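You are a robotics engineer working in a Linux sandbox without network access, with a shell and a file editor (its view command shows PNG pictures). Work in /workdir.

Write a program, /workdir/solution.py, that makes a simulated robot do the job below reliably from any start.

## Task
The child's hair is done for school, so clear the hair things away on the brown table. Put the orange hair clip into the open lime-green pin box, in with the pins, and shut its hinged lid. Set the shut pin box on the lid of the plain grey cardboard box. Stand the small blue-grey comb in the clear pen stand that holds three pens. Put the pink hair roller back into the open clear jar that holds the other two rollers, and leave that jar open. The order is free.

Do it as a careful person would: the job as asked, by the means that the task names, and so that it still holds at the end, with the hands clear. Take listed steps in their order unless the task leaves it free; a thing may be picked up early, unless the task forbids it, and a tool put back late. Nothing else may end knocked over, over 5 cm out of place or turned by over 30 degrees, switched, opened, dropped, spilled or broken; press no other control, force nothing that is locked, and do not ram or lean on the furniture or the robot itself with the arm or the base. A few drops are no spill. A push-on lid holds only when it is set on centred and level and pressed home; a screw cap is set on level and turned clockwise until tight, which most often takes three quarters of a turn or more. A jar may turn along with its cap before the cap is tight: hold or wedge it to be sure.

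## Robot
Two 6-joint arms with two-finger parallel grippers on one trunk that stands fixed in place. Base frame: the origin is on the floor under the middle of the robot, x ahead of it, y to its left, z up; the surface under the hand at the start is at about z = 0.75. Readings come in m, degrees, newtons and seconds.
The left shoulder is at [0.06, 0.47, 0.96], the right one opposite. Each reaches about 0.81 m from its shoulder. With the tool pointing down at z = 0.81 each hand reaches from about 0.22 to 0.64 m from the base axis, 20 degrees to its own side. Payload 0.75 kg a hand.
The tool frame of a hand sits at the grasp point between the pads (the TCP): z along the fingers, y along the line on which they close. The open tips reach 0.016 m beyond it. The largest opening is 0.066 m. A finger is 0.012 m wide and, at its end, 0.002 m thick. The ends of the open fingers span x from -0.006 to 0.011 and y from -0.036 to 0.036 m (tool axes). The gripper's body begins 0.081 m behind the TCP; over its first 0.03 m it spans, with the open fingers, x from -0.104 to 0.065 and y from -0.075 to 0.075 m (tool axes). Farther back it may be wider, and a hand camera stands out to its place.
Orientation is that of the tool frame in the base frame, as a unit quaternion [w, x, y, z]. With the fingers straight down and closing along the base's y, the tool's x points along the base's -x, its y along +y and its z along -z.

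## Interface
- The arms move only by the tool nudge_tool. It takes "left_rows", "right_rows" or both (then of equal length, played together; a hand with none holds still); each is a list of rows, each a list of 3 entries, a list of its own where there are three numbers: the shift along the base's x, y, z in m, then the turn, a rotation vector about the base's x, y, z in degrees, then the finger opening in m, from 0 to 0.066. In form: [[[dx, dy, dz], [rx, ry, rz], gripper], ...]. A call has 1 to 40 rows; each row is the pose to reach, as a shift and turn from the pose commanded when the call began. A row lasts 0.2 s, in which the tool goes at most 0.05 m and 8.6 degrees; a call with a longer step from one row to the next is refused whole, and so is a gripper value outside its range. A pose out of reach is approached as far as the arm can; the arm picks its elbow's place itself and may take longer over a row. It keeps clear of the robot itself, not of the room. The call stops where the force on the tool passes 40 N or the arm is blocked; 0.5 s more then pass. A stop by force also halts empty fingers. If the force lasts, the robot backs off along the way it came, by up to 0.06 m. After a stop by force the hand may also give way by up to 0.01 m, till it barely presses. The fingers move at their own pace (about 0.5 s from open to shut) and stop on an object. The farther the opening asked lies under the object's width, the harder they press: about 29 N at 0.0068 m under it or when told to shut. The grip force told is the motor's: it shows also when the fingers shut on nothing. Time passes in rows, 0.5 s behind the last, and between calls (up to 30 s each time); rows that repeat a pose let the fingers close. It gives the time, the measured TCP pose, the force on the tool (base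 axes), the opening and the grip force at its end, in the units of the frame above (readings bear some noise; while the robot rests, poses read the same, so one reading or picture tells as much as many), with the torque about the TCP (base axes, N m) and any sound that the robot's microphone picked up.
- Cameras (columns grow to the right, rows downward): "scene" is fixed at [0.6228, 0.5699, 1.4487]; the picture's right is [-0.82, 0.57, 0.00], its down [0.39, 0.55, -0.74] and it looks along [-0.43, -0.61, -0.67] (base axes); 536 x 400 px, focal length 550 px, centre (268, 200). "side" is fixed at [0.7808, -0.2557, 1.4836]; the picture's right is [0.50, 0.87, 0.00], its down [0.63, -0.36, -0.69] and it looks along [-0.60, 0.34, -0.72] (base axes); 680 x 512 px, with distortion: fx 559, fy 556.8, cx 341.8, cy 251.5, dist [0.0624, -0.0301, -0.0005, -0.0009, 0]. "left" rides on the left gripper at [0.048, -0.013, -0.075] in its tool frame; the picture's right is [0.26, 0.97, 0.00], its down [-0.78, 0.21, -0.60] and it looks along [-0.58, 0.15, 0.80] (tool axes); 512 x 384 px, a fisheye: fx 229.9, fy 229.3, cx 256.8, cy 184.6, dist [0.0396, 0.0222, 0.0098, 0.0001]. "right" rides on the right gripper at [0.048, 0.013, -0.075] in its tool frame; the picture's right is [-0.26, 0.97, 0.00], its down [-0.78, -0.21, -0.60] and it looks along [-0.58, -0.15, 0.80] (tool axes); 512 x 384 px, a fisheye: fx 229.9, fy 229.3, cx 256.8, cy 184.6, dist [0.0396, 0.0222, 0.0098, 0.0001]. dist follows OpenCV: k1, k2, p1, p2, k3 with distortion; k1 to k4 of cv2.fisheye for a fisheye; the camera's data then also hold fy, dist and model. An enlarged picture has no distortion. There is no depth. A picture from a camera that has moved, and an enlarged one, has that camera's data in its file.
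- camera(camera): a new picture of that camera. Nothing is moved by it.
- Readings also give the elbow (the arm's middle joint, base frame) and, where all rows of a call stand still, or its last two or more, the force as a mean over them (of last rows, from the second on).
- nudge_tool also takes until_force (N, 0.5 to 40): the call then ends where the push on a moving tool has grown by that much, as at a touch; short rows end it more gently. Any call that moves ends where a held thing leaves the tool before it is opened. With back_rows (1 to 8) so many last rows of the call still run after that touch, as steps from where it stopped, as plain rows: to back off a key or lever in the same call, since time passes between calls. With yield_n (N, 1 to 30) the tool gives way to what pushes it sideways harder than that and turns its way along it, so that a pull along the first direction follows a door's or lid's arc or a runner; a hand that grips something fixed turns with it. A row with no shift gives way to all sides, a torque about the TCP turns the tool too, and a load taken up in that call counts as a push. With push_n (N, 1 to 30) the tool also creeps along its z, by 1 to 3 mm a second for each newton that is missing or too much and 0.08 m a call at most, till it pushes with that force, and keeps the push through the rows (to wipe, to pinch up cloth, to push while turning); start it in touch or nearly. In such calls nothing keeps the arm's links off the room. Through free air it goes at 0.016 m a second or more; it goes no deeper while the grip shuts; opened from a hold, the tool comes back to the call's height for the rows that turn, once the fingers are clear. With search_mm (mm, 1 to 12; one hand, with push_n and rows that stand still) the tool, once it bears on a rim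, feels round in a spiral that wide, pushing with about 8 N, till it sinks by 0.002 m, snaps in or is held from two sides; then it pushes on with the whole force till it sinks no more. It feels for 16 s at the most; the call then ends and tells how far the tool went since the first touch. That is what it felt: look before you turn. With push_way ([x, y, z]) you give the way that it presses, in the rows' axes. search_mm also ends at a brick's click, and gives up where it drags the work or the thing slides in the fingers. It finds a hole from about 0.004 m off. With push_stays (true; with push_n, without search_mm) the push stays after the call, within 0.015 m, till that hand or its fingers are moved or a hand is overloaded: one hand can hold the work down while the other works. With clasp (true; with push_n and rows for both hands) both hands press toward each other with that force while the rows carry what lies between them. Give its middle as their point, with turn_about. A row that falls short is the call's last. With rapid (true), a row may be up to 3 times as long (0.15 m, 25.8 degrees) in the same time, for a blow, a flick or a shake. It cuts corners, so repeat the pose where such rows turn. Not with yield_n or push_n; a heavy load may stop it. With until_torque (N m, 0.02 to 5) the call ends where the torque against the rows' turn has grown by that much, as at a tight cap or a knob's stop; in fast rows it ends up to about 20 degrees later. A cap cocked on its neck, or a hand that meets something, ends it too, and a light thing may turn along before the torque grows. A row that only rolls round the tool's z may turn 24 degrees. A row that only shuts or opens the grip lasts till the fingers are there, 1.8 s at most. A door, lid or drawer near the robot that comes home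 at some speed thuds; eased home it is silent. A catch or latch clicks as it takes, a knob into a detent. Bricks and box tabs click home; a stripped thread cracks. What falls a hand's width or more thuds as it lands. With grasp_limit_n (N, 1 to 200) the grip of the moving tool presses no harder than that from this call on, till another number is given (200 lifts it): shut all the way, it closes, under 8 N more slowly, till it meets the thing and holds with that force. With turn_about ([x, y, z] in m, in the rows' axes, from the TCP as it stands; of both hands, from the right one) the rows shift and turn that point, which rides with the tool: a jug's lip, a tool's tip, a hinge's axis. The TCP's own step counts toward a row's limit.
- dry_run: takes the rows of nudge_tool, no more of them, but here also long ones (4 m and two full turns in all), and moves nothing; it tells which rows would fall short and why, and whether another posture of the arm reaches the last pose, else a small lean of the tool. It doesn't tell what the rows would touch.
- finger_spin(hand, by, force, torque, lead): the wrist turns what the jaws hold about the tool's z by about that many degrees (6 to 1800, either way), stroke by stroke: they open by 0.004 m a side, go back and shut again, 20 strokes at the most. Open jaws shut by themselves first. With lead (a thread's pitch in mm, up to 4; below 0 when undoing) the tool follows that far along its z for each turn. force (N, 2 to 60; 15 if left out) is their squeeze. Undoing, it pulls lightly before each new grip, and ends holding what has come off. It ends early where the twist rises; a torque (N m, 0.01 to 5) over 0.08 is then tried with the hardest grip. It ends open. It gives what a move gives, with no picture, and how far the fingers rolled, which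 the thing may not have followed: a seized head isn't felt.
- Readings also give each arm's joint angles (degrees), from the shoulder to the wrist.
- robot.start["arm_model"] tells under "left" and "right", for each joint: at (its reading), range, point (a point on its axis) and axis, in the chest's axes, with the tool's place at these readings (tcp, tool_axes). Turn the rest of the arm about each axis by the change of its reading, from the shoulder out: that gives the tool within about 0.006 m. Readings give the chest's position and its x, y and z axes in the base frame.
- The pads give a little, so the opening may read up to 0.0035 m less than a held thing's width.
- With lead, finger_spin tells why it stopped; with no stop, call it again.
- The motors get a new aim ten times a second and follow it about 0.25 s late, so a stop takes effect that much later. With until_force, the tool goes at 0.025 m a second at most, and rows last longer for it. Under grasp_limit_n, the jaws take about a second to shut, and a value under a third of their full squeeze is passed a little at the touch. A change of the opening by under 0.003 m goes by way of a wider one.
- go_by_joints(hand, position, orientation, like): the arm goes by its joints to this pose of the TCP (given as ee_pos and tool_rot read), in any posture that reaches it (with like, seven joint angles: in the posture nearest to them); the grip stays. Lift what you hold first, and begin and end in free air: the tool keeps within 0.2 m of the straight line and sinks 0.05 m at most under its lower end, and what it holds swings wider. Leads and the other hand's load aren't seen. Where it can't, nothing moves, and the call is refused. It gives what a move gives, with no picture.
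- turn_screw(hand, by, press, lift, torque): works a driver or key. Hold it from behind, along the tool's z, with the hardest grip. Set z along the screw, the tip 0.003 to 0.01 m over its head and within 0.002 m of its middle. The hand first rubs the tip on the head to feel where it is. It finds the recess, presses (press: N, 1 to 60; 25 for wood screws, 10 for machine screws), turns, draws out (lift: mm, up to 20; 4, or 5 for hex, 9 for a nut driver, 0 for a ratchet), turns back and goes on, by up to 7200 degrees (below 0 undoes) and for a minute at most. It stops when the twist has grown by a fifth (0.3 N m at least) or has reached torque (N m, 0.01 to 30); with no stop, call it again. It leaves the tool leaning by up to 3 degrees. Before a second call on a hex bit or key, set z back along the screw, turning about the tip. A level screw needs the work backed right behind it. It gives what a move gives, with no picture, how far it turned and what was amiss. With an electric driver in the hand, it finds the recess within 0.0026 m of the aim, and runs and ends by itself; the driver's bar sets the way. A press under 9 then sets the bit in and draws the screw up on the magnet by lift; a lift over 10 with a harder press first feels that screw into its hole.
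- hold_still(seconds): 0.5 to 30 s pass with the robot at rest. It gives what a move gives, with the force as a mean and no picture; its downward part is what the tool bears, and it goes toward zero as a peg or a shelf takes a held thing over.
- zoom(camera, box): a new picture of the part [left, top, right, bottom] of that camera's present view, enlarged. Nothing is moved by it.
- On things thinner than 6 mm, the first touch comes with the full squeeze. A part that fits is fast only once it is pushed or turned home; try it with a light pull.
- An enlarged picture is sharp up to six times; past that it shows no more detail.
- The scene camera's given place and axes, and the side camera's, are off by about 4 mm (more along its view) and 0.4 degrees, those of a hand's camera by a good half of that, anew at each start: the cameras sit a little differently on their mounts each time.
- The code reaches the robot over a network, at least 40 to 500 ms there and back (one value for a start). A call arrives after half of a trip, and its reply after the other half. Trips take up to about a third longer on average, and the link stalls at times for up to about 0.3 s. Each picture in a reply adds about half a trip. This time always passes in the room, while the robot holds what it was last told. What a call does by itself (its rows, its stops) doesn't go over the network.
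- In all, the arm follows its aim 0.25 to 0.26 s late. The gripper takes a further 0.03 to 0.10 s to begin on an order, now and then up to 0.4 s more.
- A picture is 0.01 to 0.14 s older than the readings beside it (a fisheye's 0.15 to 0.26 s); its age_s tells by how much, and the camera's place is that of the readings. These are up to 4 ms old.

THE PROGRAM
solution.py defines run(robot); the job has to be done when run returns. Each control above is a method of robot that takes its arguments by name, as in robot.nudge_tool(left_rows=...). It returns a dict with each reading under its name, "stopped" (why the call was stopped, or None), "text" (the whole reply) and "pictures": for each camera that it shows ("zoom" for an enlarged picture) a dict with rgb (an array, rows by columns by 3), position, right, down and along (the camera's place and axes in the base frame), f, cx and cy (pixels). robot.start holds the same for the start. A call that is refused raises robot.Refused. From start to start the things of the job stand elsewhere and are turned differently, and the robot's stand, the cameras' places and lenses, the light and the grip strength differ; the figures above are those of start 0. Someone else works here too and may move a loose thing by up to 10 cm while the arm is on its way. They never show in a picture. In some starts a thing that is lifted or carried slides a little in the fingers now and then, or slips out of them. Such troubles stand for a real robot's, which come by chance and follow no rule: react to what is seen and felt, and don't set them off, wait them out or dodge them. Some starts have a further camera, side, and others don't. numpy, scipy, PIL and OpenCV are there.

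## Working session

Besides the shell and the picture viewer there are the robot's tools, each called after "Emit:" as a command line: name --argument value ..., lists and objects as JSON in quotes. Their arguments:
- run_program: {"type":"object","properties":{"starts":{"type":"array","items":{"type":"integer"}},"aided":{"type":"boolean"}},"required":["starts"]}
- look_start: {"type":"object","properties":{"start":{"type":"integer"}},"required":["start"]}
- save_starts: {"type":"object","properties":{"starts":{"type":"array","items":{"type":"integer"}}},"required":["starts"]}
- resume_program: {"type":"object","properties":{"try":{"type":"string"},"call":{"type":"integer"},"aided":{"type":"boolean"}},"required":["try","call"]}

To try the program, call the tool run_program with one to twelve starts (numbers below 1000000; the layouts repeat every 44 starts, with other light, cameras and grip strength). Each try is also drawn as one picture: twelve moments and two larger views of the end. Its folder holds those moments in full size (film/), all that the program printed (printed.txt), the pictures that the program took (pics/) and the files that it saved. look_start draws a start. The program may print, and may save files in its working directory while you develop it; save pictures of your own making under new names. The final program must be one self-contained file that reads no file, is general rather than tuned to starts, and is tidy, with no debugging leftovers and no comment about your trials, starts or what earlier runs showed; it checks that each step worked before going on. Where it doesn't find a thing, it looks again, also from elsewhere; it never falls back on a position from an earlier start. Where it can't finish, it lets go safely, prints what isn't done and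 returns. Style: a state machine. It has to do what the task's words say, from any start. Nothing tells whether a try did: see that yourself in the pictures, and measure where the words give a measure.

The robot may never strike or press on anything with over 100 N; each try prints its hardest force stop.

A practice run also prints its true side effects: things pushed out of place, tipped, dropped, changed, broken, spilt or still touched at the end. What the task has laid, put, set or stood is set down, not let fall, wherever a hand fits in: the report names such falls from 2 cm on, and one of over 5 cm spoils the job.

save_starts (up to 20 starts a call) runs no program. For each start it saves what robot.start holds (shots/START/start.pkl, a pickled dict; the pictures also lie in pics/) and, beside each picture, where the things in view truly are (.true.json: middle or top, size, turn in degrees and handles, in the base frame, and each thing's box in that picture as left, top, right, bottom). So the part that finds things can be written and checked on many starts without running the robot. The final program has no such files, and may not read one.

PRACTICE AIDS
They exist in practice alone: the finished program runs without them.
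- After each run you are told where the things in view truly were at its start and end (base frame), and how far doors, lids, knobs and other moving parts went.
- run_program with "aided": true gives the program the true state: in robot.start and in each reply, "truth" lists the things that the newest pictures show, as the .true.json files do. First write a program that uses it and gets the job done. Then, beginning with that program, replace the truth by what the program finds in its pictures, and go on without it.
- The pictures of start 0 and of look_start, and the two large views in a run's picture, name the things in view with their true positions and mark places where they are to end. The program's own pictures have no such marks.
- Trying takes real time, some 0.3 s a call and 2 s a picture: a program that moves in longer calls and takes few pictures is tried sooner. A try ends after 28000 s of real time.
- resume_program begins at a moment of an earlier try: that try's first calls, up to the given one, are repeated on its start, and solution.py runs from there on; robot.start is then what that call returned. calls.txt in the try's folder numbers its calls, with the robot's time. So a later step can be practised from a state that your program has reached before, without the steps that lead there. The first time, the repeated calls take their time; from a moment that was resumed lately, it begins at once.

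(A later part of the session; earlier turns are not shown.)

```bash
cd /workdir; cat src/80_job.py
```

```text
# ---------------------------------------------------------------- the job

# Each step with the step that must be done before it, and its words.
STEPS = {"roller": (None, "put the roller into the jar"), "comb": (None, "stand the comb in the pen stand"),
         "clip": (None, "put the clip into the pin box"), "lid": ("clip", "shut the pin box"),
         "pin box": ("lid", "set the pin box on the grey box")}

# Where the left hand looks over the table from, as x, y and heading, in turn for each survey; the right one mirrors it.
LOOKOUTS = ([(0.28, 0.08, -15), (0.51, 0.28, -90), (0.4, 0.24, -105)], [(0.4, 0.12, -45), (0.48, 0.2, -90), (0.28, 0.28, -105)])
PARKED = (0.28, 0.47, 0)
EASY, MOST_TRIES, MOST_TROUBLES = 8.0, 14, 16
# An open lid swings back by this factor, and no harm done, if a finger brushes it.
LID_GIVE = 1.08

# What is in the hand: the opening that holds it, and where in the hand its model fits the pictures.
Held = namedtuple("Held", "opening look")


def lookout(arm, x, y, heading):
    side = np.sign(arm.shoulder[1])
    return Pose([x, side * y, 1.0], turn(2, side * heading * RAD) @ DOWNWARD)


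class Job:
    """The state machine: each state is a method that gives the next state."""

    def __init__(self, robot):
        self.robot, self.scene = robot, Scene()
        self.arms = [Arm(robot, name) for name in ("left", "right")]
        self.done, self.tries = set(), Counter()
        self.step = self.name = self.holder = self.plan = self.held = None
        self.scene.table.add(self.fixed_view(robot.start["pictures"]["scene"]))

    # Looking.

    def picture(self, camera):
        return self.robot.camera(camera=camera)["pictures"][camera]

    def fixed_view(self, picture):
        view = View(picture)
        for arm in self.arms:
            arm.hide_in(view)
        self.hide_load(view)
        return view

    def hide_load(self, view):
        if self.held:
            view.hide(self.arm.pose.apply((self.load()[:, None] + grid(*[[-0.002, 0.002]] * 3)).reshape(-1, 3)))

    def look(self):
        view = View(self.picture(self.arm.name))
        view.located = self.arm.locate(view, self.scene.table)
        return view

    def inspect(self, name):
        """Close views of a thing from two sides."""
        target, points = self.scene.pose(name).p * [1, 1, 0] + self.scene.body(name)[:, 2].max() * UP, self.scene.points()
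        choices = {arm: [vantage(arm, target, 0.075, heading * RAD, points) for heading in (-60, 60)] for arm in self.arms}
        self.use(min(self.arms, key=lambda arm: sum(c for c, _ in choices[arm]) - 0.5 * (arm is self.arm)))
        views = []
        for cost, hand in sorted(choices[self.arm], key=lambda c: norm(self.arm.joints_for(c[1]) - self.arm.q)):
            if np.isfinite(cost):
                self.travel(hand)
                self.arm.open()
                views.append(self.look())
        if not views:
            raise Trouble(f"no hand can look at the {name}")
        return views

    def peek(self, name, view):
        """Steps aside to where the fingers and their load hide least of the thing, and looks from there."""
        arm, body = self.arm, self.scene.body(name)[None]
        shifts = grid(*[np.arange(-0.09, 0.1, 0.03)] * 2, [0.01, 0.04])
        hands = arm.pose.shifted(shifts)
        shown = np.array([view.at(hand @ arm.lens_pose()).sample(view.cue(View.shown), body).mean() for hand in hands])
        joints = arm.joints_for(hands)
        able = (arm.slack(joints) > 0) & (clearance(hands, arm.opening, self.load(), self.obstacles()) > 0.015)
        if able.any():
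            self.travel(hands[np.where(able, shown - 1.5 * norm(shifts) - 0.2 * strain(joints), -np.inf).argmax()])
        view = self.look()
        self.hide_load(view)
        return view

    def has_moved(self, name, view):
        """Finds a thing again in this view, with the scene camera's help if need be; tells whether it was moved."""
        before = self.scene.pose(name)
        if not (self.scene.follow(name, [view]) or self.scene.follow(name, [view, self.fixed_view(self.picture("scene"))])):
            raise Trouble(f"the {name} is no longer where it was")
        step = before.step_to(self.scene.pose(name))
        return norm(step[:3]) > 0.005 or norm(step[3:]) > 6 * RAD

    def sight_load(self, view, spread):
        """Where in the hand the picture shows the load, if it may have slid by so much between the pads."""
        hand = self.arm.pose
        thing = hand @ self.held.look
        shape = shape_of(self.name, thing)
        modes = pivoting(thing, hand, [0.002, 0.0004, 0.002], [1, 4 if shape.solids else 1, 1]) * spread
        seen = fit([view], shape, thing, modes, self.scene.things[self.name].angle)
        return seen._replace(pose=hand.inv() @ seen.pose)

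    def check_hold(self, view):
        """Makes sure that the thing is still held, and tells whether it sits as it did; if not, notes how it sits now."""
        if abs(self.arm.opening - self.held.opening) > 0.004 or self.arm.opening < 0.001:
            raise Trouble(f"the {self.name} has slipped")
        steady, *slid = (self.sight_load(view, spread) for spread in (0.15, 1, 3))
        seen = best_of(slid)
        if seen.quality < max(1.3 * steady.quality, steady.quality + 0.08, CONVINCING[self.name]):
            return True
        self.plan = self.plan._replace(grasp=self.plan.grasp @ self.held.look @ seen.pose.inv())
        self.held = self.held._replace(look=seen.pose)
        return False

    # Moving.

    def load(self):
        """Points on what the hand carries, in its frame."""
        if not self.held:
            return np.zeros((1, 3))
        return self.plan.grasp.inv().apply(SHAPES[self.name].body(self.scene.things[self.name].angle)[::3])

    def obstacles(self):
        return self.scene.points(self.name if self.held else None)

    def travel(self, hand):
        self.arm.follow(route(self.arm, hand, self.load(), self.obstacles(), (3.5 if self.held else 5.5) * RAD))

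    def park(self):
        if norm(self.arm.pose.p - lookout(self.arm, *PARKED).p) > 0.04:
            self.travel(lookout(self.arm, *PARKED))

    def use(self, arm):
        if arm is not self.arm:
            self.park()
            self.arm = arm

    def lower(self, hand, rise, until_touch=False):
        """Comes in along the rise in ever shorter moves, and backs out if something is in the way."""
        distance = (self.arm.pose.p - hand.p) @ unit(rise)
        for left in (0.08, 0.06, 0.04, 0.024, 0.012, 0.004, 0)[:-1 if until_touch else None]:
            if left < distance - 0.007:
                goal = hand.shifted(left * unit(rise))
                self.arm.move(goal, 0.006)
                if (self.arm.pose.p - goal.p) @ unit(rise) > 0.008:
                    self.arm.move(hand.shifted(rise))
                    raise Trouble("something is in the hand's way")
        if until_touch and not self.arm.touch_down(hand.shifted(0.004 * UP), 0.022):
            raise Trouble("nothing is felt under the hand")
        if not until_touch and self.arm.pose.p[2] > hand.p[2] + 0.0025:
            self.arm.move(hand, touching=True)

    def pass_rim(self):
        """Takes the roller past the jar's rim nearer the middle, and only then over to its spot."""
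        inwards = 0.6 * (self.scene.pose("jar").p - self.plan.place.p) * [1, 1, 0]
        self.arm.move(self.above_place().shifted(inwards))
        self.arm.move(self.above_place().shifted(inwards - 0.028 * UP), 0.006)
        self.arm.move(self.above_place().shifted(-0.035 * UP), 0.004, within=0.0015)

    def let_go(self, play, rise):
        """Opens the fingers by the play and draws back along the rise."""
        self.arm.ease()
        pose = self.arm.pose @ self.plan.grasp.inv()
        if not self.holder:
            pose = standing(*pose.apply(SHAPES[self.name].solids[0]).mean(0)[:2], self.plan.place.yaw)
        self.scene.things[self.name] = self.scene.things[self.name]._replace(pose=pose)
        width, self.held = self.held.opening, None
        self.arm.grip(width + 0.001 + play)
        self.arm.move(self.arm.pose.shifted(0.5 * rise), 0.004)
        self.arm.move(self.arm.pose.shifted(0.6 * rise))

    # Planning.

    def places(self, name):
        pose, points = self.scene.pose(HOLDERS[name]), self.scene.points(name)
        if name == "roller":
            return places_in_jar(pose, points)
        if name == "comb":
            return places_in_stand(pose, points)
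        if name == "clip":
            return places_in_box(pose, self.scene.pose(name), points)
        return places_on_grey_box(pose)

    def stopovers(self, name, arms, hands, costs):
        """Places on the table that these hand poses reach, the cheaper the easier it is to go on from there."""
        poses, own = self.scene.free_spots(name)
        own = own + 2 * norm(poses.p - self.scene.pose(name).p)
        onward, points = grasps_of(name, Sighting(standing(0, 0), 0.0, 1.0)), self.scene.points(name)
        placing = [placing_costs(arm, onward, self.places(name), points).min(1) for arm in self.arms]
        ahead = cost_by_pose(self.arms, onward.hands, onward.costs + np.array(placing), poses)
        turns = ROLLER_TURNS if name == "roller" else Pose()[None]
        reach = np.min([cost_by_pose(arms, hands, costs, poses @ either_way_up) for either_way_up in turns[:2]], 0)
        best = np.argsort(own + np.minimum(ahead, 20) + reach)[:24]
        ahead = [min((picking_costs(arm, onward, poses[i], points) + cost).min() for arm, cost in zip(self.arms, placing))
                 for i in best]
        if self.scene.could_spill(name):
            ahead = np.add(ahead, [self.plan_lid(poses[i]).cost + self.hindrance(poses[i]) for i in best])
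        return varied(poses[best].shifted(0.0005 * UP), own[best] + np.minimum(ahead, 100), RISE, 0.009, turns)

    def plan_carrying(self, name, direct=True):
        """The best way to carry a thing: straight to its holder, or else over the table first; also gives that holder."""
        pose, others = self.scene.pose(name), self.scene.points(name)
        grasps, around = grasps_of(name, self.scene.things[name]), np.vstack([others, self.scene.body(name, LID_GIVE)])
        terms = around, others, self.scene.could_spill(name)
        plan = best_plan(self.arms, grasps, pose, self.places(name), *terms) if direct else NO_PLAN
        if plan.cost > EASY:
            picking = [picking_costs(arm, grasps, pose, around) for arm in self.arms]
            stop = best_plan(self.arms, grasps, pose, self.stopovers(name, self.arms, grasps.hands, picking), *terms)
            if stop.cost + 3 < min(plan.cost, 100):
                return stop._replace(cost=stop.cost + 3), None
            if np.isinf(picking).all() and name != "roller" and not self.scene.could_spill(name):
                shifts = grid(*[np.arange(-0.08, 0.081, 0.02)] * 2, [0])
                shifts = shifts[self.scene.table.covers((pose.p + shifts)[:, :2], 0.04)]
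                drag = plan_dragging(self.arms, name, self.scene.things[name], shifts, others)
                return drag._replace(cost=drag.cost + 2 * EASY), None
        return plan, HOLDERS[name]

    def plan_lid(self, pose):
        return plan_shutting(self.arms, self.scene.things["pin box"]._replace(pose=pose), self.scene.points("pin box", "clip"))

    def least_picking_cost(self, name, seen, points):
        return min(picking_costs(arm, grasps_of(name, seen), seen.pose, points).min() for arm in self.arms)

    def hindrance(self, box):
        """How much harder the clip is to take with the open pin box at this pose."""
        if "clip" not in self.scene.things:
            return 0.0
        others = self.scene.points("pin box", "clip")
        crowded = np.vstack([others, box.apply(SHAPES["pin box"].body(self.scene.things["pin box"].angle))])
        free, hindered = (min(self.least_picking_cost("clip", self.scene.things["clip"], p), 100) for p in (others, crowded))
        return hindered - free

    def plan_step(self, step):
        """Gives the thing to handle next for this step, the plan, and the holder that it goes to."""
        if step in ("roller", "comb", "pin box"):
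            return step, *self.plan_carrying(step)
        box, others = self.scene.pose("pin box"), self.scene.points("pin box", "clip", "roller")
        shutting = self.plan_lid(box)
        choice = ("pin box", shutting, None) if step == "lid" else ("clip", *self.plan_carrying("clip"))
        hardest = max(choice[1].cost, shutting.cost, self.least_picking_cost("pin box", Sighting(box, 0.0, 1.0), others))
        if hardest < (np.inf if self.tries[step] else EASY) or self.tries["open box"] > 2:
            return choice
        nearer = ("pin box", *self.plan_carrying("pin box", direct=False))
        return nearer if nearer[1].cost < hardest + 2 else choice

    def plan_placing(self):
        """Chooses the place anew for the grip as it is, on the table if the holder is out of reach; gives the play there."""
        arm, grasp, hands = self.arm, self.plan.grasp, self.plan.grasp[None]
        grasps = Grasps(hands, np.zeros(1), None, np.array([self.held.opening + 0.001]))
        while True:
            places = self.places(self.name) if self.holder else self.stopovers(self.name, [arm], hands, [np.zeros(1)])
            joints = arm.joints_for(places.poses @ grasp)
            swing = np.abs(joints - arm.joints_for(self.plan.place @ grasp)).max(-1)
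            costs = placing_costs(arm, grasps, places, self.obstacles())[0] + np.minimum(swing, 1.5)
            if self.scene.could_spill(self.name):
                costs += sway_cost(arm, arm.q, joints, grasp)
            if np.isfinite(costs).any():
                self.plan = self.plan._replace(place=places.poses[costs.argmin()], rise=places.rises[costs.argmin()])
                return places.play
            if not self.holder:
                raise Trouble(f"there is no place to set the {self.name} down")
            self.holder = None

    def above_place(self):
        return (self.plan.place @ self.plan.grasp).shifted(self.plan.rise)

    # The states.

    def survey(self):
        """Looks over the whole table, from other places each time, and finds the things."""
        scene = self.scene
        self.tries["survey"] += 1
        for self.arm in sorted(self.arms, key=lambda arm: arm is not self.arm):
            self.park()
        views = [self.fixed_view(self.picture("scene"))]
        scene.table.add(views[0])
        for self.arm in self.arms[::-1]:
            self.arm.open()
            own = []
            for spot in LOOKOUTS[(self.tries["survey"] - 1) % len(LOOKOUTS)] + [PARKED]:
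                self.travel(lookout(self.arm, *spot))
                own.append(self.look())
                if own[-1].located:
                    scene.table.add(own[-1])
                    views.append(own[-1])
            if self.tries["survey"] == 1:
                self.arm.find_fingertips(own)
            if not any(view.located for view in own):
                raise Trouble(f"the {self.arm.name} hand's pictures don't match the table")
        for name in CONVINCING:
            if name not in self.done and not (name in scene.things and scene.follow(name, views)):
                scene.contents.pop(name, None)
                scene.find(name, views, may_lie=name == "roller" and (self.tries[name] > 0 or self.tries["survey"] > 2))
        if "pin box" in scene.things and scene.things["pin box"].angle > AJAR:
            self.done.discard("lid")
        scene.map_clutter(views)
        if "stand" in scene.things and "stand" not in scene.contents:
            scene.study_stand(views)
            close = self.inspect("stand")
            scene.follow("stand", views + close)
            scene.study_stand(views + close)
        if "jar" in scene.things and "roller" not in self.done and scene.study_jar(views) != 2:
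            scene.study_jar(self.inspect("jar"))
        for name, holder in HOLDERS.items():
            if self.tries[name] and name not in self.done and holder in scene.things and not scene.is_apart(name, 1.4):
                self.check_stowed(name)
        return self.choose

    def choose(self):
        """Takes the first open step that is easy, or else the least hard."""
        steps = [step for step, (before, _) in STEPS.items()
                 if step not in self.done and before in self.done | {None} and self.tries[step] < MOST_TRIES]
        choices = []
        for step in steps:
            needed = {"pin box"} if step == "lid" else {step, HOLDERS[step]}
            if needed <= set(self.scene.things):
                choices.append((step, *self.plan_step(step)))
                if choices[-1][2].cost < 2 * EASY:
                    break
        choices = [choice for choice in choices if np.isfinite(choice[2].cost)]
        if not choices:
            if steps:
                raise Trouble("no way is seen to " + " or to ".join(STEPS[step][1] for step in steps))
            return self.finish
        self.step, self.name, self.plan, self.holder = min(choices, key=lambda choice: choice[2].cost)
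        self.tries[self.step] += 1
        self.use(self.plan.arm)
        return getattr(self, self.plan.state)

    def pick(self):
        """Comes down on the thing, looking twice on the way, and takes it."""
        arm, name, scene, plan = self.arm, self.name, self.scene, self.plan

        def hand():
            return scene.pose(name) @ plan.grasp

        above = hand().shifted(RISE)
        hovers = above.shifted(np.array([-above.R[:, 2], UP, 0.5 * UP, 0 * UP]) * STAND_OFF)
        joints = arm.joints_for(hovers)
        able = ((arm.slack(joints) > 0) & (np.abs(joints - joints[-1]).max(-1) < 1)
                & (hand_gap(hovers, FULLY_OPEN, scene.points()) > 0.012))
        arm.grip(FULLY_OPEN if able.any() else plan.opening)
        self.travel(hovers[able.argmax() if able.any() else -1])
        if self.has_moved(name, self.look()):
            return self.choose
        arm.grip(plan.opening)
        arm.move(hand().shifted(RISE + 0.015 * UP))
        arm.move(hand().shifted(RISE), 0.006)
        if self.has_moved(name, self.look()):
            arm.follow(arm.raised(arm.q, 0.03))
            return self.choose
        if name == "pin box":
            arm.move(hand().shifted((TABLE + SHUT_HEIGHT + 0.004 - hand().p[2]) * UP), 0.004, within=0.0012)
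        flat = scene.body(name)[:, 2].max() < TABLE + 0.01
        self.lower(hand(), RISE, until_touch=flat)
        if arm.pose.p[2] > hand().p[2] + 0.006:
            raise Trouble(f"the fingers don't get down to the {name}")
        if flat:
            arm.ease()
        arm.grip(0, FIRST_TOUCH)
        width = arm.grip(0)
        if not max(0.6 * plan.width - 0.002, 0.0008) < width < plan.width + 0.005:
            arm.grip(plan.opening)
            raise Trouble(f"the fingers did not close on the {name}")
        view = self.look()
        seen = scene.refit(name, [view], scene.things[name], 0.6)
        if seen.quality > CONVINCING[name]:
            scene.things[name] = seen
        self.plan = self.plan._replace(grasp=scene.pose(name).inv() @ arm.pose)
        self.held = Held(width, self.plan.grasp.inv())
        self.held = self.held._replace(look=self.sight_load(view, 1).pose)
        self.tries["holding"] = 0
        self.tries["open box"] += scene.could_spill(name)
        arm.move(arm.pose.shifted(RISE), 0.006)
        return self.deliver

    def deliver(self):
        """Carries the thing above its place, looks until all is as planned, lowers it and lets go."""
        arm, scene, grasp, just_seen = self.arm, self.scene, self.plan.grasp, False
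        self.check_hold(self.look())
        if not self.tries["holding"] and norm(self.plan.grasp.p - grasp.p) > 0.012:
            return self.set_down
        play = self.plan_placing()
        for _ in range(8):
            if norm(arm.pose.step_to(self.above_place()) * [1, 1, 1, 0.1, 0.1, 0.1]) > 0.02:
                self.travel(self.above_place().shifted(0.012 * UP))
            arm.move(self.above_place(), 0.006)
            view = self.look()
            steady = self.check_hold(view)
            self.hide_load(view)
            if self.holder and not scene.confirm(self.holder, view) and not just_seen:
                view, steady = self.peek(self.holder, view), False
                just_seen = not self.has_moved(self.holder, view)
                if self.holder == "jar":
                    scene.study_jar([view])
            if self.holder or not steady:
                play = self.plan_placing()
            if steady and norm(arm.pose.step_to(self.above_place()) * [1, 1, 0.5, 0.05, 0.05, 0.05]) < 0.005:
                break
        else:
            raise Trouble(f"the {self.name} can't be lined up with its place")
        if self.holder == "jar":
            self.pass_rim()
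        self.lower(self.plan.place @ self.plan.grasp, self.plan.rise, until_touch=self.holder in (None, "grey box"))
        self.let_go(play, self.plan.rise)
        return self.verify

    def shut(self):
        """Swings the lid over with the closed fingertips, so slowly that the box stays put, and presses it home."""
        arm = self.arm
        arm.open()
        self.travel(self.plan.place.shifted(2 * RISE))
        if self.has_moved("pin box", self.look()):
            return self.choose
        box = self.scene.things["pin box"]
        sweep = Pose(box.pose.apply(lid_sweep(box.angle)), self.plan.place.R)
        arm.grip(0.002)
        self.lower(sweep[0], 2 * RISE)
        arm.clicked = False
        arm.follow(arm.joints_for(sweep[1:-4]))
        for depth in (-0.002, 0.003, 0.007, 0.012, 0.018):
            if not arm.clicked:
                arm.move(sweep[-1].shifted(-depth * UP), 0.003, touching=True)
        arm.move(sweep[-1].shifted(RISE))
        self.scene.things["pin box"] = box._replace(angle=0.0)
        return self.verify

    def drag(self):
        """Presses lightly on a thing that no grasp reaches, and slides it to where one does."""
        arm, scene, plan = self.arm, self.scene, self.plan
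        arm.grip(0.002)
        self.travel((scene.pose(self.name) @ plan.grasp).shifted(plan.rise))
        if self.has_moved(self.name, self.look()):
            return self.choose
        self.lower(scene.pose(self.name) @ plan.grasp, plan.rise, until_touch=True)
        way = np.linspace(0, plan.place.p - scene.pose(self.name).p, 25)
        arm.follow(arm.joints_for(arm.pose.shifted(way - 0.002 * UP)), touching=True)
        arm.move(arm.pose.shifted(plan.rise), 0.006)
        scene.things[self.name] = scene.things[self.name]._replace(pose=plan.place)
        return self.verify

    def check_stowed(self, name):
        views = self.inspect(HOLDERS[name])
        if name != "pin box":
            self.scene.follow(HOLDERS[name], views)
        if self.scene.is_stowed(name, views):
            self.done.add(name)
            self.scene.stow(name)
        elif name in ("roller", "comb") and not self.scene.is_apart(name):
            self.scene.things.pop(name, None)
        return name in self.done

    def verify(self):
        """Looks whether the thing just handled is as it should be."""
        if self.holder:
            if not self.check_stowed(self.name):
                raise Trouble(f"the {self.name} is not seen in its place")
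        elif not self.scene.follow(self.name, self.inspect(self.name)):
            raise Trouble(f"the {self.name} is not where it was left")
        elif self.plan.state == "shut" and self.scene.things["pin box"].angle < AJAR:
            self.scene.latched = self.plan.arm.clicked or self.tries["lid"] > 2
            if self.scene.latched:
                self.scene.things["pin box"] = self.scene.things["pin box"]._replace(angle=0.0)
                self.done.add("lid")
        return self.choose

    def recover(self):
        """With a load, tries its holder once more and then the table; with none, starts again from a fresh look."""
        self.tries["trouble"] += 1
        if self.held and self.arm.grip(0) < max(0.4 * self.held.opening, 0.001):
            self.held = None
        if not self.held:
            self.arm.follow(self.arm.raised(self.arm.q, 0.04))
            return self.survey if self.tries["trouble"] < MOST_TROUBLES else self.finish
        self.tries["holding"] += 1
        self.held = self.held._replace(opening=self.arm.opening)
        if self.tries["holding"] > 1:
            self.holder = None
        return self.deliver if self.tries["holding"] < 4 else self.set_down

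    def set_down(self):
        """For a load that hangs by a thread or has nowhere to go: lowers it straight down until it rests on something."""
        try:
            self.arm.touch_down(self.arm.pose, self.arm.pose.p[2] - TABLE + 0.01)
        finally:
            self.let_go(0.009, RISE)
        return self.survey

    def finish(self):
        self.park()


def run(robot):
    job = Job(robot)
    state = job.survey
    while state and job.tries["trouble"] < 2 * MOST_TROUBLES:
        try:
            state = state()
        except (Trouble, robot.Refused, ValueError, cv2.error) as trouble:
            print(f"Trouble: {trouble}")
            state = job.recover
    for step, (_, words) in STEPS.items():
        if step not in job.done:
            print(f"Not done: {words}")
```

```bash
cd /workdir; cat dev/ba.py; cat dev/x_trace.py; cat dev/build.py; cat src/70_scene.py
```

```text
# offline: replays the first survey's pictures, adjusts in several ways, and measures the map's scale against the truth
import sys,os,time,pickle; sys.path.insert(0,'/workdir/dev')
from calls import *
from core import *
from scipy.linalg import block_diag
NM={'pin box':'pin box','grey box':'gift box lid','jar':'roller jar','stand':'pen stand','comb':'fine comb','clip':'orange hair clip'}
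def pic(p): return {**p,'rgb':cv2.imdecode(p['rgb'],1)}
class R: pass
def setup(run):
    C=calls(run); r=R(); r.start={**C[0][2],'pictures':{c:pic(p) for c,p in C[0][2]['pictures'].items()}}
    job=Job(r); cams=[i for i,(n,k,_) in enumerate(C) if n=='camera'][:9]
    side=job.fixed_view(r.start['pictures']['side'])
    for a in job.arms: a.prior=a.errors,a.error_cov; a.own=[]
    views=[]
    for i in cams:
        c=C[i][1]['camera']; p=pic(C[i][2]['pictures'][c])
        if c=='scene':
            for a in job.arms: a.read(next(C[j][2] for j in range(i-1,-1,-1) if a.name+'_ee_pos' in C[j][2]))
            views.append(job.fixed_view(p)); job.scene.table.add(views[0]); continue
        a=job.arms[c=='right']; q0=a.q; a.read(C[i-1][2]); t=np.abs(a.q-q0)
        a.error_cov=a.error_cov.copy(); a.error_cov[range(6),range(6)]+=(0.12*RAD)**2*np.minimum(t/(15*RAD),3); a.error_cov[range(6,9),range(6,9)]+=0.0004**2*min(t.max()/(15*RAD),3)
        v=View(p); v.located=a.locate(v,job.scene.table); v.q=a.q; a.own.append(v)
        if v.located: job.scene.table.add(v); views.append(v)
        if len(a.own)==4: a.find_fingertips(a.own)
    T={t['name']:np.array(t['centre'][:2]) for t in C[0][2]['truth']}
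    return job,views,side,T
def measure(job,views,T,things):
    s=job.scene; s.things=dict(things); ok=[n for n in things if s.follow(n,views)]
    A=np.array([T[NM[n]] for n in ok if NM.get(n) in T]); B=np.array([s.pose(n).p[:2] for n in ok if NM.get(n) in T])
    a=(A-A.mean(0))@[1,1j]; b=(B-B.mean(0))@[1,1j]; k=np.vdot(a,b)/np.vdot(a,a)
    return 100*(abs(k)-1),1e3*np.sqrt(np.mean(np.abs(b-k*a)**2)),1e3*norm((B-A).mean(0)),np.mean([s.things[n].quality for n in ok])
def fixed_cov(v): z=v.pose.R[:,2]; return block_diag(0.004**2*np.eye(3)+0.005**2*np.outer(z,z),(0.4*RAD)**2*np.eye(3))
def kin(a,own):
    e0,P=a.errors,None
    keep=a.errors,a.error_cov; a.errors,a.error_cov=a.prior; a.find_fingertips(a.own); ep,P=a.errors,a.error_cov.copy(); a.errors,a.error_cov=keep
    J=[];E=[]
    for v in own:
        a.q=v.q; H=a._slopes(a._camera); E.append(a._camera(e0).nudged(H@(ep-e0))); J.append(H)
    D=np.diag(np.r_[[(0.12*RAD)**2]*6,[0.0004**2]*3,np.zeros(11)])*2
    Jv=np.vstack(J); return E,Jv@P@Jv.T+block_diag(*[h@D@h.T+np.diag([0.0005**2]*3+[(0.06*RAD)**2]*3) for h in J])
if __name__=='__main__':
  for run in sys.argv[2:]:
    t0=time.process_time(); job,views,side,T=setup(run)
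    for n in NM: job.scene.find(n,views)
    things=dict(job.scene.things); out=['%-13s was %5.1f%% %.1f %2.0f q%.2f'%(run,*measure(job,views,T,things))]
    hands=[[v for v in a.own if v.located] for a in job.arms]; K=[kin(a,h) for a,h in zip(job.arms,hands)]
    for mode in sys.argv[1].split(','):
        V=[views[0].at(views[0].pose)]+[v.at(v.pose) for h in hands for v in h]; E=[views[0].pose]; S=[fixed_cov(views[0])*(1 if 's' in mode else 100)]
        for (e,c),h in zip(K,hands):
            if 'k' in mode: E+=e; S.append(c)
            else: E+=[v.pose for v in h]; S.append(np.diag(np.tile([0.1**2]*3+[0.3**2]*3,len(h))))
        t1=time.process_time(); job.scene.table.adjust(V,E,block_diag(*S)); t1=time.process_time()-t1
        out.append('%s %5.1f%% %.1f %2.0f q%.2f (%.0fs)'%(mode,*measure(job,V,T,things),t1))
    print(' | '.join(out),flush=True)
# development only: traces the job
import time as _t
def _tr(cls,name,after):
    f=getattr(cls,name)
    def g(self,*a,**k):
        t0=_t.process_time(); r=f(self,*a,**k); after(self,r,_t.process_time()-t0,*a); return r
    g.__name__=name; setattr(cls,name,g)
def _pp(P): return (np.array(P.p),np.array(P.R))
def _hd(H): z=H.R[:,2]; return '(%.0f,%.0f,%.0f) tilt %.0f az %.0f cam %s'%(*((H.p-TABLE*UP)*1e3),np.arccos(-z[2])/RAD,np.arctan2(z[1],z[0])/RAD,'up' if H.R[2,0]>0 else 'dn')
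JOB=[]; JOBSTATE=['']; VERBOSE=False
for _n in('survey','choose','pick','deliver','shut','drag','verify','recover','set_down','finish'):
    def _mk(n,f):
        def g(self):
            JOB[:]=[self]; JOBSTATE[0]=n; _snap(self,n); print('==',n,self.name,'call',self.robot.n); note('state',name=n,thing=self.name,holder=self.holder)
            if n=='recover' and self.tries['trouble']>=STOP_AT: return None
            r=f(self)
            if n=='choose' and r!=self.finish:
                p=self.plan; print('  plan',self.step,self.name,'->',self.holder,p.arm.name,'%.1f'%p.cost,*([_hd(self.scene.pose(self.name)@p.grasp),'=>',_hd(p.place@p.grasp)] if p.grasp is not None else [_hd(p.place)]))
            if n=='survey': print('  ',' | '.join('%s (%.0f,%.0f) %.0f° q%.2f'%(k,*v.pose.p[:2]*1e3,v.pose.yaw/RAD,v.quality) for k,v in self.scene.things.items())); note('scene',points=np.float32(self.scene.points()))
            return r
        g.__name__=n; return g
    setattr(Job,_n,_mk(_n,getattr(Job,_n)))
STOP_AT=11
def _look(self,v,dt):
    note('view',name='%s'%self.name,hand=self.arm.name,pose=_pp(v.pose),tool=_pp(self.arm.pose),ok=v.located,hidden=np.packbits(v.hidden),held=self.held and _pp(self.plan.grasp),n=self.robot.n,opening=self.arm.opening,
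         things={k:(_pp(s.pose),s.angle) for k,s in self.scene.things.items()})
    if not v.located or max(MATCH)<0.52: print('  look',self.robot.n,v.located,'%.2f'%max(MATCH))
    if VERBOSE or (norm(JUMP[0][:3])>0.003 and self.tries['survey'] and self.name and JOBSTATE[0] in('pick','deliver','shut')): print('  jump #%d'%self.robot.n,JUMP[0][:3]*1e3,JUMP[0][3:]/RAD,'m%.2f'%max(MATCH),'elbow %.0f'%(self.arm.q[2]/RAD))
    MATCH.clear()
MATCH=[]; JUMP=[]
_al=Arm.locate
def _locate(self,view,table):
    q=self.inverse(view.pose @ (TIPS @ self.mount).inv()); b=self.true_pose(q); r=_al(self,view,table); d=b.step_to(self.pose); JUMP[:]=[d,b]; return r
Arm.locate=_locate
_tr(TableMap,'_align',lambda s,r,dt,*a:MATCH.append(r[2]))
_tr(Job,'look',_look)
_ff=Scene.follow
def _follow(self,name,views):
    b=self.things[name]; r=_ff(self,name,views); s=self.things[name]; d=b.pose.step_to(s.pose)
    print('  follow',name,'#%d'%JOB[0].robot.n,'' if r else 'LOST',d[:2]*1e3,'%.1f° q%.2f'%(d[5]/RAD,s.quality),'lid %.1f'%(s.angle/RAD) if name=='pin box' else ''); return r
Scene.follow=_follow
_ch=Job.check_hold
def _check(self,view):
    look=self.held.look; SL.clear(); r=_ch(self,view)
    d=Pose().step_to(best_of(SL[1:]).pose@look.inv())
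    print('  hold #%d'%self.robot.n,'' if r else 'SLID','%.1f'%(self.arm.opening*1e3),'q',*['%.2f'%s.quality for s in SL],d[:3]*1e3,'%.1f°'%(d[4]/RAD)); return r
SL=[]
_tr(Job,'sight_load',lambda s,r,dt,*a:SL.append(r))
_cf=Scene.confirm
def _confirm(self,name,view):
    b=self.things[name]; s=self.refit(name,[view],b); r=_cf(self,name,view); print('  confirm',name,r,(s.pose.p-b.pose.p)[:2]*1e3,'q%.2f'%s.quality); return r
Scene.confirm=_confirm
_tr(Scene,'is_stowed',lambda s,r,dt,n,v:print('  stowed',n,r,*([(s.pose(HOLDERS[n]).inv()@s.pose(n)).p*1e3,'q%.2f'%s.things[n].quality] if n in s.things and n in('clip','pin box') else [])))
_tr(Arm,'touch_down',lambda s,r,dt,h,f:print('  touch #%d'%s.robot.n,r,'z %.1f'%((s.pose.p[2]-TABLE)*1e3),'F',s.push))
Job.check_hold=_check
_tr(Job,'lower',lambda s,r,dt,hand,rise,*a:print('  lowered #%d'%s.robot.n,'err',(s.arm.pose.p-hand.p)*1e3,'%.1f°'%(norm(s.arm.pose.step_to(hand)[3:])/RAD)))
_tr(Job,'plan_placing',lambda s,r,dt:print('  placing',s.holder,_hd(s.plan.place@s.plan.grasp),*(['rel',(s.scene.pose(s.holder).inv()@s.plan.place).p*1e3] if s.holder else []),'%.1fs'%dt))
_tr(Arm,'grip',lambda s,r,dt,o,*f:o==0 and not f and print('  grip #%d'%s.robot.n,'%.1f'%(r*1e3),'z %.1f'%((s.pose.p[2]-TABLE)*1e3)))
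_tr(Scene,'study_jar',lambda s,r,dt,v:print('  rings',r,np.ravel([c.mean(0)[:2]*1e3 for c in np.split(s.contents['jar'],r)]) if r>=2 else ''))

import pickle as _p, os as _os
class _P(_p.Pickler):
    def persistent_id(s,o):
        if isinstance(o,type) and globals().get(o.__name__) is o and o.__name__ not in('Counter',): return o.__name__
        if JOB and o is JOB[0].robot: return 'robot'
        if isinstance(o,Shape): return 'shape:'+[k for k in SHAPES if SHAPES[k] is o][0]
        if JOB and o is JOB[0].scene.table and s.lean: return 'table'
class _U(_p.Unpickler):
    def persistent_load(s,n): return s.given[n] if n in s.given else SHAPES[n[6:]] if n.startswith('shape:') else globals()[n]
def _dump(o,f,lean):
    with open(f,'wb') as h: p=_P(h); p.lean=lean; p.dump(o)
def _load(f,**given):
    u=_U(open(f,'rb')); u.given=given; return u.load()
def _snap(job,state):
    k=job.tries['survey']
    if not _os.path.exists('table%d.pkl'%k): _dump(job.scene.table,'table%d.pkl'%k,False)
    _dump((job,state,k),'snap%d_%s.pkl'%(job.robot.n,state),True)
RESUME=None
def restore(robot,run,call,state):
    import glob; d='/workdir/runs/'+run
    job,state,k=_load('%s/snap%d_%s.pkl'%(d,call,state),robot=robot,table=None); job.held=getattr(job,'held',None); job.scene.latched=getattr(job.scene,'latched','lid' in job.done); job.scene.table=_load('%s/table%d.pkl'%(d,k)); robot.n=call; JOB[:]=[job]
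    return job
def drive(job,state,until=None):
    while state and job.tries['trouble']<2*MOST_TROUBLES:
        try: state=state()
        except (Trouble,job.robot.Refused) as t: print('Trouble:',t); state=job.recover
        if until and until(job,state): break
def true(robot,*names):
    return ' '.join('%s %s'%(t['name'],np.array(t['centre'])*1e3) for t in robot.truth or [] if t['name'] in names)
import glob,sys
# usage: build.py [extra dev files...]   -> /workdir/solution.py ; with no extras gives the clean program
parts=[open(f).read() for f in sorted(glob.glob('/workdir/src/[0-9]*.py'))]
core=''.join(parts).rstrip()+'\n'
open('/workdir/dev/core.py','w').write(core)
extra=''.join('\n\n'+open('/workdir/dev/'+f).read() for f in sys.argv[1:])
open('/workdir/solution.py','w').write(core+extra)


# ---------------------------------------------------------------- what is known of the table

# The least quality at which a fit counts as the thing, in the order in which things are looked for.
CONVINCING = {"pin box": 0.25, "grey box": 0.25, "jar": 0.2, "stand": 0.2, "comb": 0.3, "clip": 0.3, "roller": 0.22}
HOLDERS = {"roller": "jar", "comb": "stand", "clip": "pin box", "pin box": "grey box"}
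ON_ITS_SIDE = Pose([0, 0, ROLLER_RADIUS], turn(1, np.pi / 2)) @ Pose([0, 0, -ROLLER_HEIGHT / 2])
PEN_CAPS = grid(*[np.arange(-0.05, 0.05, 0.003)] * 2, np.arange(0.09, 0.125, 0.008))
STAND_INSIDE = grid(*[np.arange(-0.03, 0.031, 0.003)] * 2, np.arange(0.02, 0.08, 0.006))
EVERYWHERE = np.array([0.42, 0.04]), np.array([0.25, 0.44])
NOTHING = Sighting(Pose(), 0.0, 0.0)


def best_of(sightings):
    return max(sightings, key=lambda seen: seen.quality, default=NOTHING)


def shape_of(name, pose):
    """The model to fit; an upright roller's side is in shade, so it is known by the ring that is on top."""
    if name == "roller" and upright(pose):
        return SHAPES["ring" if pose.R[2, 2] > 0 else "other ring"]
    return SHAPES[name]


def hints(name, views, table):
    """Where a clear holder may be, as middles and spans, going by the rollers or the orange pen cap in it."""
    if name == "jar":
        return [(seen.pose.p, 0.02) for seen in candidates(views, SHAPES["ring"], 4, *EVERYWHERE, TABLE + JAR_FLOOR)]
    if name != "stand":
        return []
    xs, ys = (np.arange(middle - span, middle + span, 0.003) for middle, span in zip(*EVERYWHERE))
    levels = [strength(views, orangeness, grid(xs, ys, [TABLE + z]).reshape(len(xs), -1, 3))
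              for z in np.arange(0.095, 0.125, 0.006)]
    caps = np.max([level - blur(level, 5) for level in levels], 0) * table.covers(grid(xs, ys), 0.02).reshape(len(xs), -1)
    return [(np.array([xs[i], ys[j]]), 0.035) for i, j in peaks(caps, 5, 20)]


def rings_in(views, jar):
    """The rollers that stand in the jar."""
    rough = candidates(views, SHAPES["ring"], 5, jar.p, 0.025, TABLE + JAR_FLOOR)
    fine = [fit(views, SHAPES["ring"], seen.pose, on_table(0.001, 0)) for seen in rough]
    rings = []
    for seen in sorted(fine, key=lambda seen: -seen.quality):
        if (seen.quality > 0.18 and norm(seen.pose.p - jar.p) < 0.025
                and all(norm(seen.pose.p - ring.p) > 0.018 for ring in rings)):
            rings.append(seen.pose)
    return rings


class Scene:
    """The job's things with what they hold, and the heights of everything else."""

    def __init__(self):
        self.table = TableMap()
        self.things, self.contents = {}, {}
        self.latched = False
        self.clutter = ROBOT_BODY

    def pose(self, name):
        if name not in self.things:
            raise Trouble(f"the {name} has not been found")
        return self.things[name].pose

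    def body(self, name, lid_swing=1.0):
        points = SHAPES[name].body(self.things[name].angle * lid_swing)
        return self.pose(name).apply(np.vstack([points, self.contents.get(name, points[:0])]))

    def points(self, *but):
        return np.vstack([self.clutter] + [self.body(name) for name in self.things if name not in but])

    def could_spill(self, name):
        return name == "pin box" and not self.latched

    def is_apart(self, name, sureness=0.0):
        """Tells whether the thing is seen away from its holder, with so many times the convincing quality."""
        return (name in self.things and self.things[name].quality >= sureness * CONVINCING[name]
                and norm((self.pose(name).p - self.pose(HOLDERS[name]).p)[:2]) > 0.04)

    def _vacant(self, name, pose):
        """Tells whether the thing could be there: on the table, and not in another thing's place."""
        return self.table.covers(pose.p[None, :2], 0)[0] and all(
            norm((pose.p - seen.pose.p)[:2]) > 0.8 * (SHAPES[name].girth + SHAPES[other].girth)
            for other, seen in self.things.items() if other != name)

    def _guesses(self, name, views, near, span, lying=False):
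        """Rough sightings of a thing, in each way that it may be turned."""
        form = name if name != "roller" else "lying roller" if lying else "ring"
        quarters = {"pin box": range(4), "clip": (0, 2)}.get(name, [0])
        angles = np.array([0, 35, 70, 100]) * RAD if self.could_spill(name) else [0.0]
        rough = [seen for seen in candidates(views, SHAPES[form], 6, near, span) if self._vacant(name, seen.pose)]
        return [Sighting(seen.pose @ standing(0, 0, quarter * np.pi / 2, 0) @ (ON_ITS_SIDE if lying else Pose()), angle, 0)
                for seen in rough[:4] if seen.quality > 0.6 * rough[0].quality for quarter in quarters for angle in angles]

    def refit(self, name, views, seen, spread=1.0):
        shape = shape_of(name, seen.pose)
        twist = 0 if shape.turns == 0 and upright(seen.pose) else 4 * RAD
        return fit(views, shape, seen.pose, on_table(0.003, twist) * spread, seen.angle, 0 if self.latched else 6 * RAD * spread)

    def _best_guess(self, name, views, guesses):
        """The best fit among the guesses; the jar must hold rollers and the stand pens."""
        found = [self.refit(name, views, guess, 1.5) for guess in guesses]
        if name == "jar":
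            found = [seen for seen in found if rings_in(views, seen.pose)]
        if name == "stand":
            found = [seen for seen in found if strength(views, orangeness, seen.pose.apply(PEN_CAPS)[None]).max() > 0.1]
        return best_of(found)

    def find(self, name, views, may_lie=False):
        """Looks for a thing anywhere within reach; tells whether it is there."""
        self.things.pop(name, None)
        self.latched &= name != "pin box"
        regions = [EVERYWHERE] + hints(name, views, self.table)
        for lying in (False, True)[:1 + may_lie]:
            guesses = [guess for region in regions for guess in self._guesses(name, views, *region, lying)]
            seen = self._best_guess(name, views, guesses)
            if seen.quality > CONVINCING[name]:
                self.things[name] = seen
                return True
        return False

    def follow(self, name, views):
        """Finds a thing again at or near its last place; tells whether it is there."""
        last = self.things[name]
        here = self.refit(name, views, last)
        away = [guess for guess in self._guesses(name, views, last.pose.p, 0.12, not upright(last.pose))
                if norm((guess.pose.p - here.pose.p)[:2]) > 0.005 or here.quality < 1.3 * CONVINCING[name] or name == "clip"]
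        there = self._best_guess(name, views, away)
        seen = there if there.quality > 1.15 * here.quality else here
        if seen.quality < CONVINCING[name] * (0.7 if seen is here else 1):
            return False
        step = 2 * np.pi / (SHAPES[name].turns or 360)
        back = step * np.round(wrap(last.pose.yaw - seen.pose.yaw) / step) if upright(seen.pose) else 0
        self.things[name] = seen._replace(pose=seen.pose @ standing(0, 0, back, 0))
        return True

    def confirm(self, name, view):
        """Tells whether the view plainly shows the thing in its place."""
        seen = self.refit(name, [view], self.things[name])
        if seen.quality < CONVINCING[name] or norm(seen.pose.p - self.pose(name).p) > 0.003:
            return False
        self.things[name] = seen
        return True

    def is_stowed(self, name, views):
        """Tells whether the thing is seen where it is to end."""
        holder = self.pose(HOLDERS[name])
        if name == "roller":
            return self.study_jar(views) > 2
        if name == "comb":
            return max(strength([view], deep_blue, holder.apply(STAND_INSIDE)[None]).mean() for view in views) > 0.03
        floor, tilt = (BOX_FLOOR, 8) if name == "clip" else (GREY_BOX_HEIGHT, 1)
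        rough = [seen.pose @ standing(0, 0, yaw, 0) for seen in candidates(views, SHAPES[name], 2, holder.p, 0.025, TABLE + floor)
                 for yaw in np.arange(0, 2 * np.pi, np.pi if name == "clip" else np.pi / 2)]
        seen = best_of(fit(views, SHAPES[name], pose, pivoting(pose, pose, [0.003, 0.003, 0.001], [tilt, tilt, 5]))
                       for pose in rough)
        if seen.quality < CONVINCING[name]:
            return False
        self.things[name], placed = seen, holder.inv() @ seen.pose
        if name == "clip":
            return (np.abs(placed.apply(SHAPES[name].solids[0])) < [0.0315, 0.028, 0.027]).all()
        return (np.abs(placed.p[:2]) < [0.025, 0.018]).all()

    def study_jar(self, views):
        """Notes where the rollers in the jar stand; gives their number."""
        jar = self.pose("jar")
        rings = rings_in(views, jar)
        if len(rings) >= 2:
            self.contents["jar"] = np.vstack([(jar.inv() @ ring).apply(SHAPES["roller"].body()) for ring in rings])
        return len(rings)

    def study_stand(self, views):
        """Notes which way round the stand's dividers are and how its pens lean."""
        turned = [self.pose("stand") @ standing(0, 0, quarter * np.pi / 2, 0) for quarter in range(4)]
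        stand = max(turned, key=lambda pose: fit(views, SHAPES["dividers"], pose, on_table(0.0006, 0.3 * RAD)).quality)
        pens = [np.linspace(foot, top, 30)[:, None] + circle(PEN_RADIUS, 0)[::3] for foot, top in find_pens(views, stand)]
        self.things["stand"] = self.things["stand"]._replace(pose=stand)
        self.contents["stand"] = np.vstack([SHAPES["dividers"].body(), np.reshape(pens, (-1, 3))])

    def stow(self, name):
        """Counts a thing among its holder's contents from now on."""
        if name in self.things:
            points = self.pose(HOLDERS[name]).inv().apply(self.body(name))
            self.contents[HOLDERS[name]] = np.vstack([points, self.contents.get(HOLDERS[name], points[:0])])
            del self.things[name]

    def map_clutter(self, views):
        """Whatever no picture sees bare wood through is taken as filled, from the table up."""
        xs, ys, zs = np.arange(0.18, 0.82, 0.004), np.arange(-0.44, 0.56, 0.004), np.arange(0.002, 0.14, 0.005)
        voxels = grid(xs, ys, TABLE + zs).reshape(len(xs), -1, 3)
        free = sum(view.sample(cv2.erode(np.float32(view.bare()), np.ones((2, 2))), voxels) > 0.98 for view in views)
        heights = 0.005 * np.cumprod(free.reshape(len(xs), len(ys), -1) == 0, 2).sum(2)
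        cells = grid(xs, ys)
        known = cKDTree(np.vstack([[0, 0, 0]] + [self.body(name) for name in self.things])[:, :2]).query(cells)[0] < 0.014
        known = binary_fill_holes(known.reshape(heights.shape))
        heights *= ~known & self.table.covers(cells, 0.02).reshape(heights.shape)
        heights = heights[:len(xs) // 2 * 2, :len(ys) // 2 * 2].reshape(len(xs) // 2, 2, -1, 2).max((1, 3)).ravel()
        tops = np.c_[grid(xs[1::2] - 0.002, ys[1::2] - 0.002), heights]
        columns = np.vstack([tops - depth * UP for depth in np.arange(0, 0.14, 0.04)])
        self.clutter = np.vstack([ROBOT_BODY, columns[columns[:, 2] > 0.001] + TABLE * UP])

    def free_spots(self, name):
        """Poses on the bare table with room for the thing, and a cost for each that falls with the room."""
        spots = grid(np.arange(0.22, 0.6, 0.02), np.arange(-0.3, 0.4, 0.02))
        radius = norm(SHAPES[name].points[:, :2]).max()
        gaps = cKDTree(self.points(name)[:, :2]).query(spots)[0] - radius
        good = (gaps > 0.012) & self.table.covers(spots, radius + 0.035)
        index, yaw = grid(np.flatnonzero(good), np.arange(12) * np.pi / 6).T
        return standing(*spots[index.astype(int)].T, yaw), 3 * np.clip(1 - gaps[index.astype(int)] / 0.07, 0, 1) ** 2
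```

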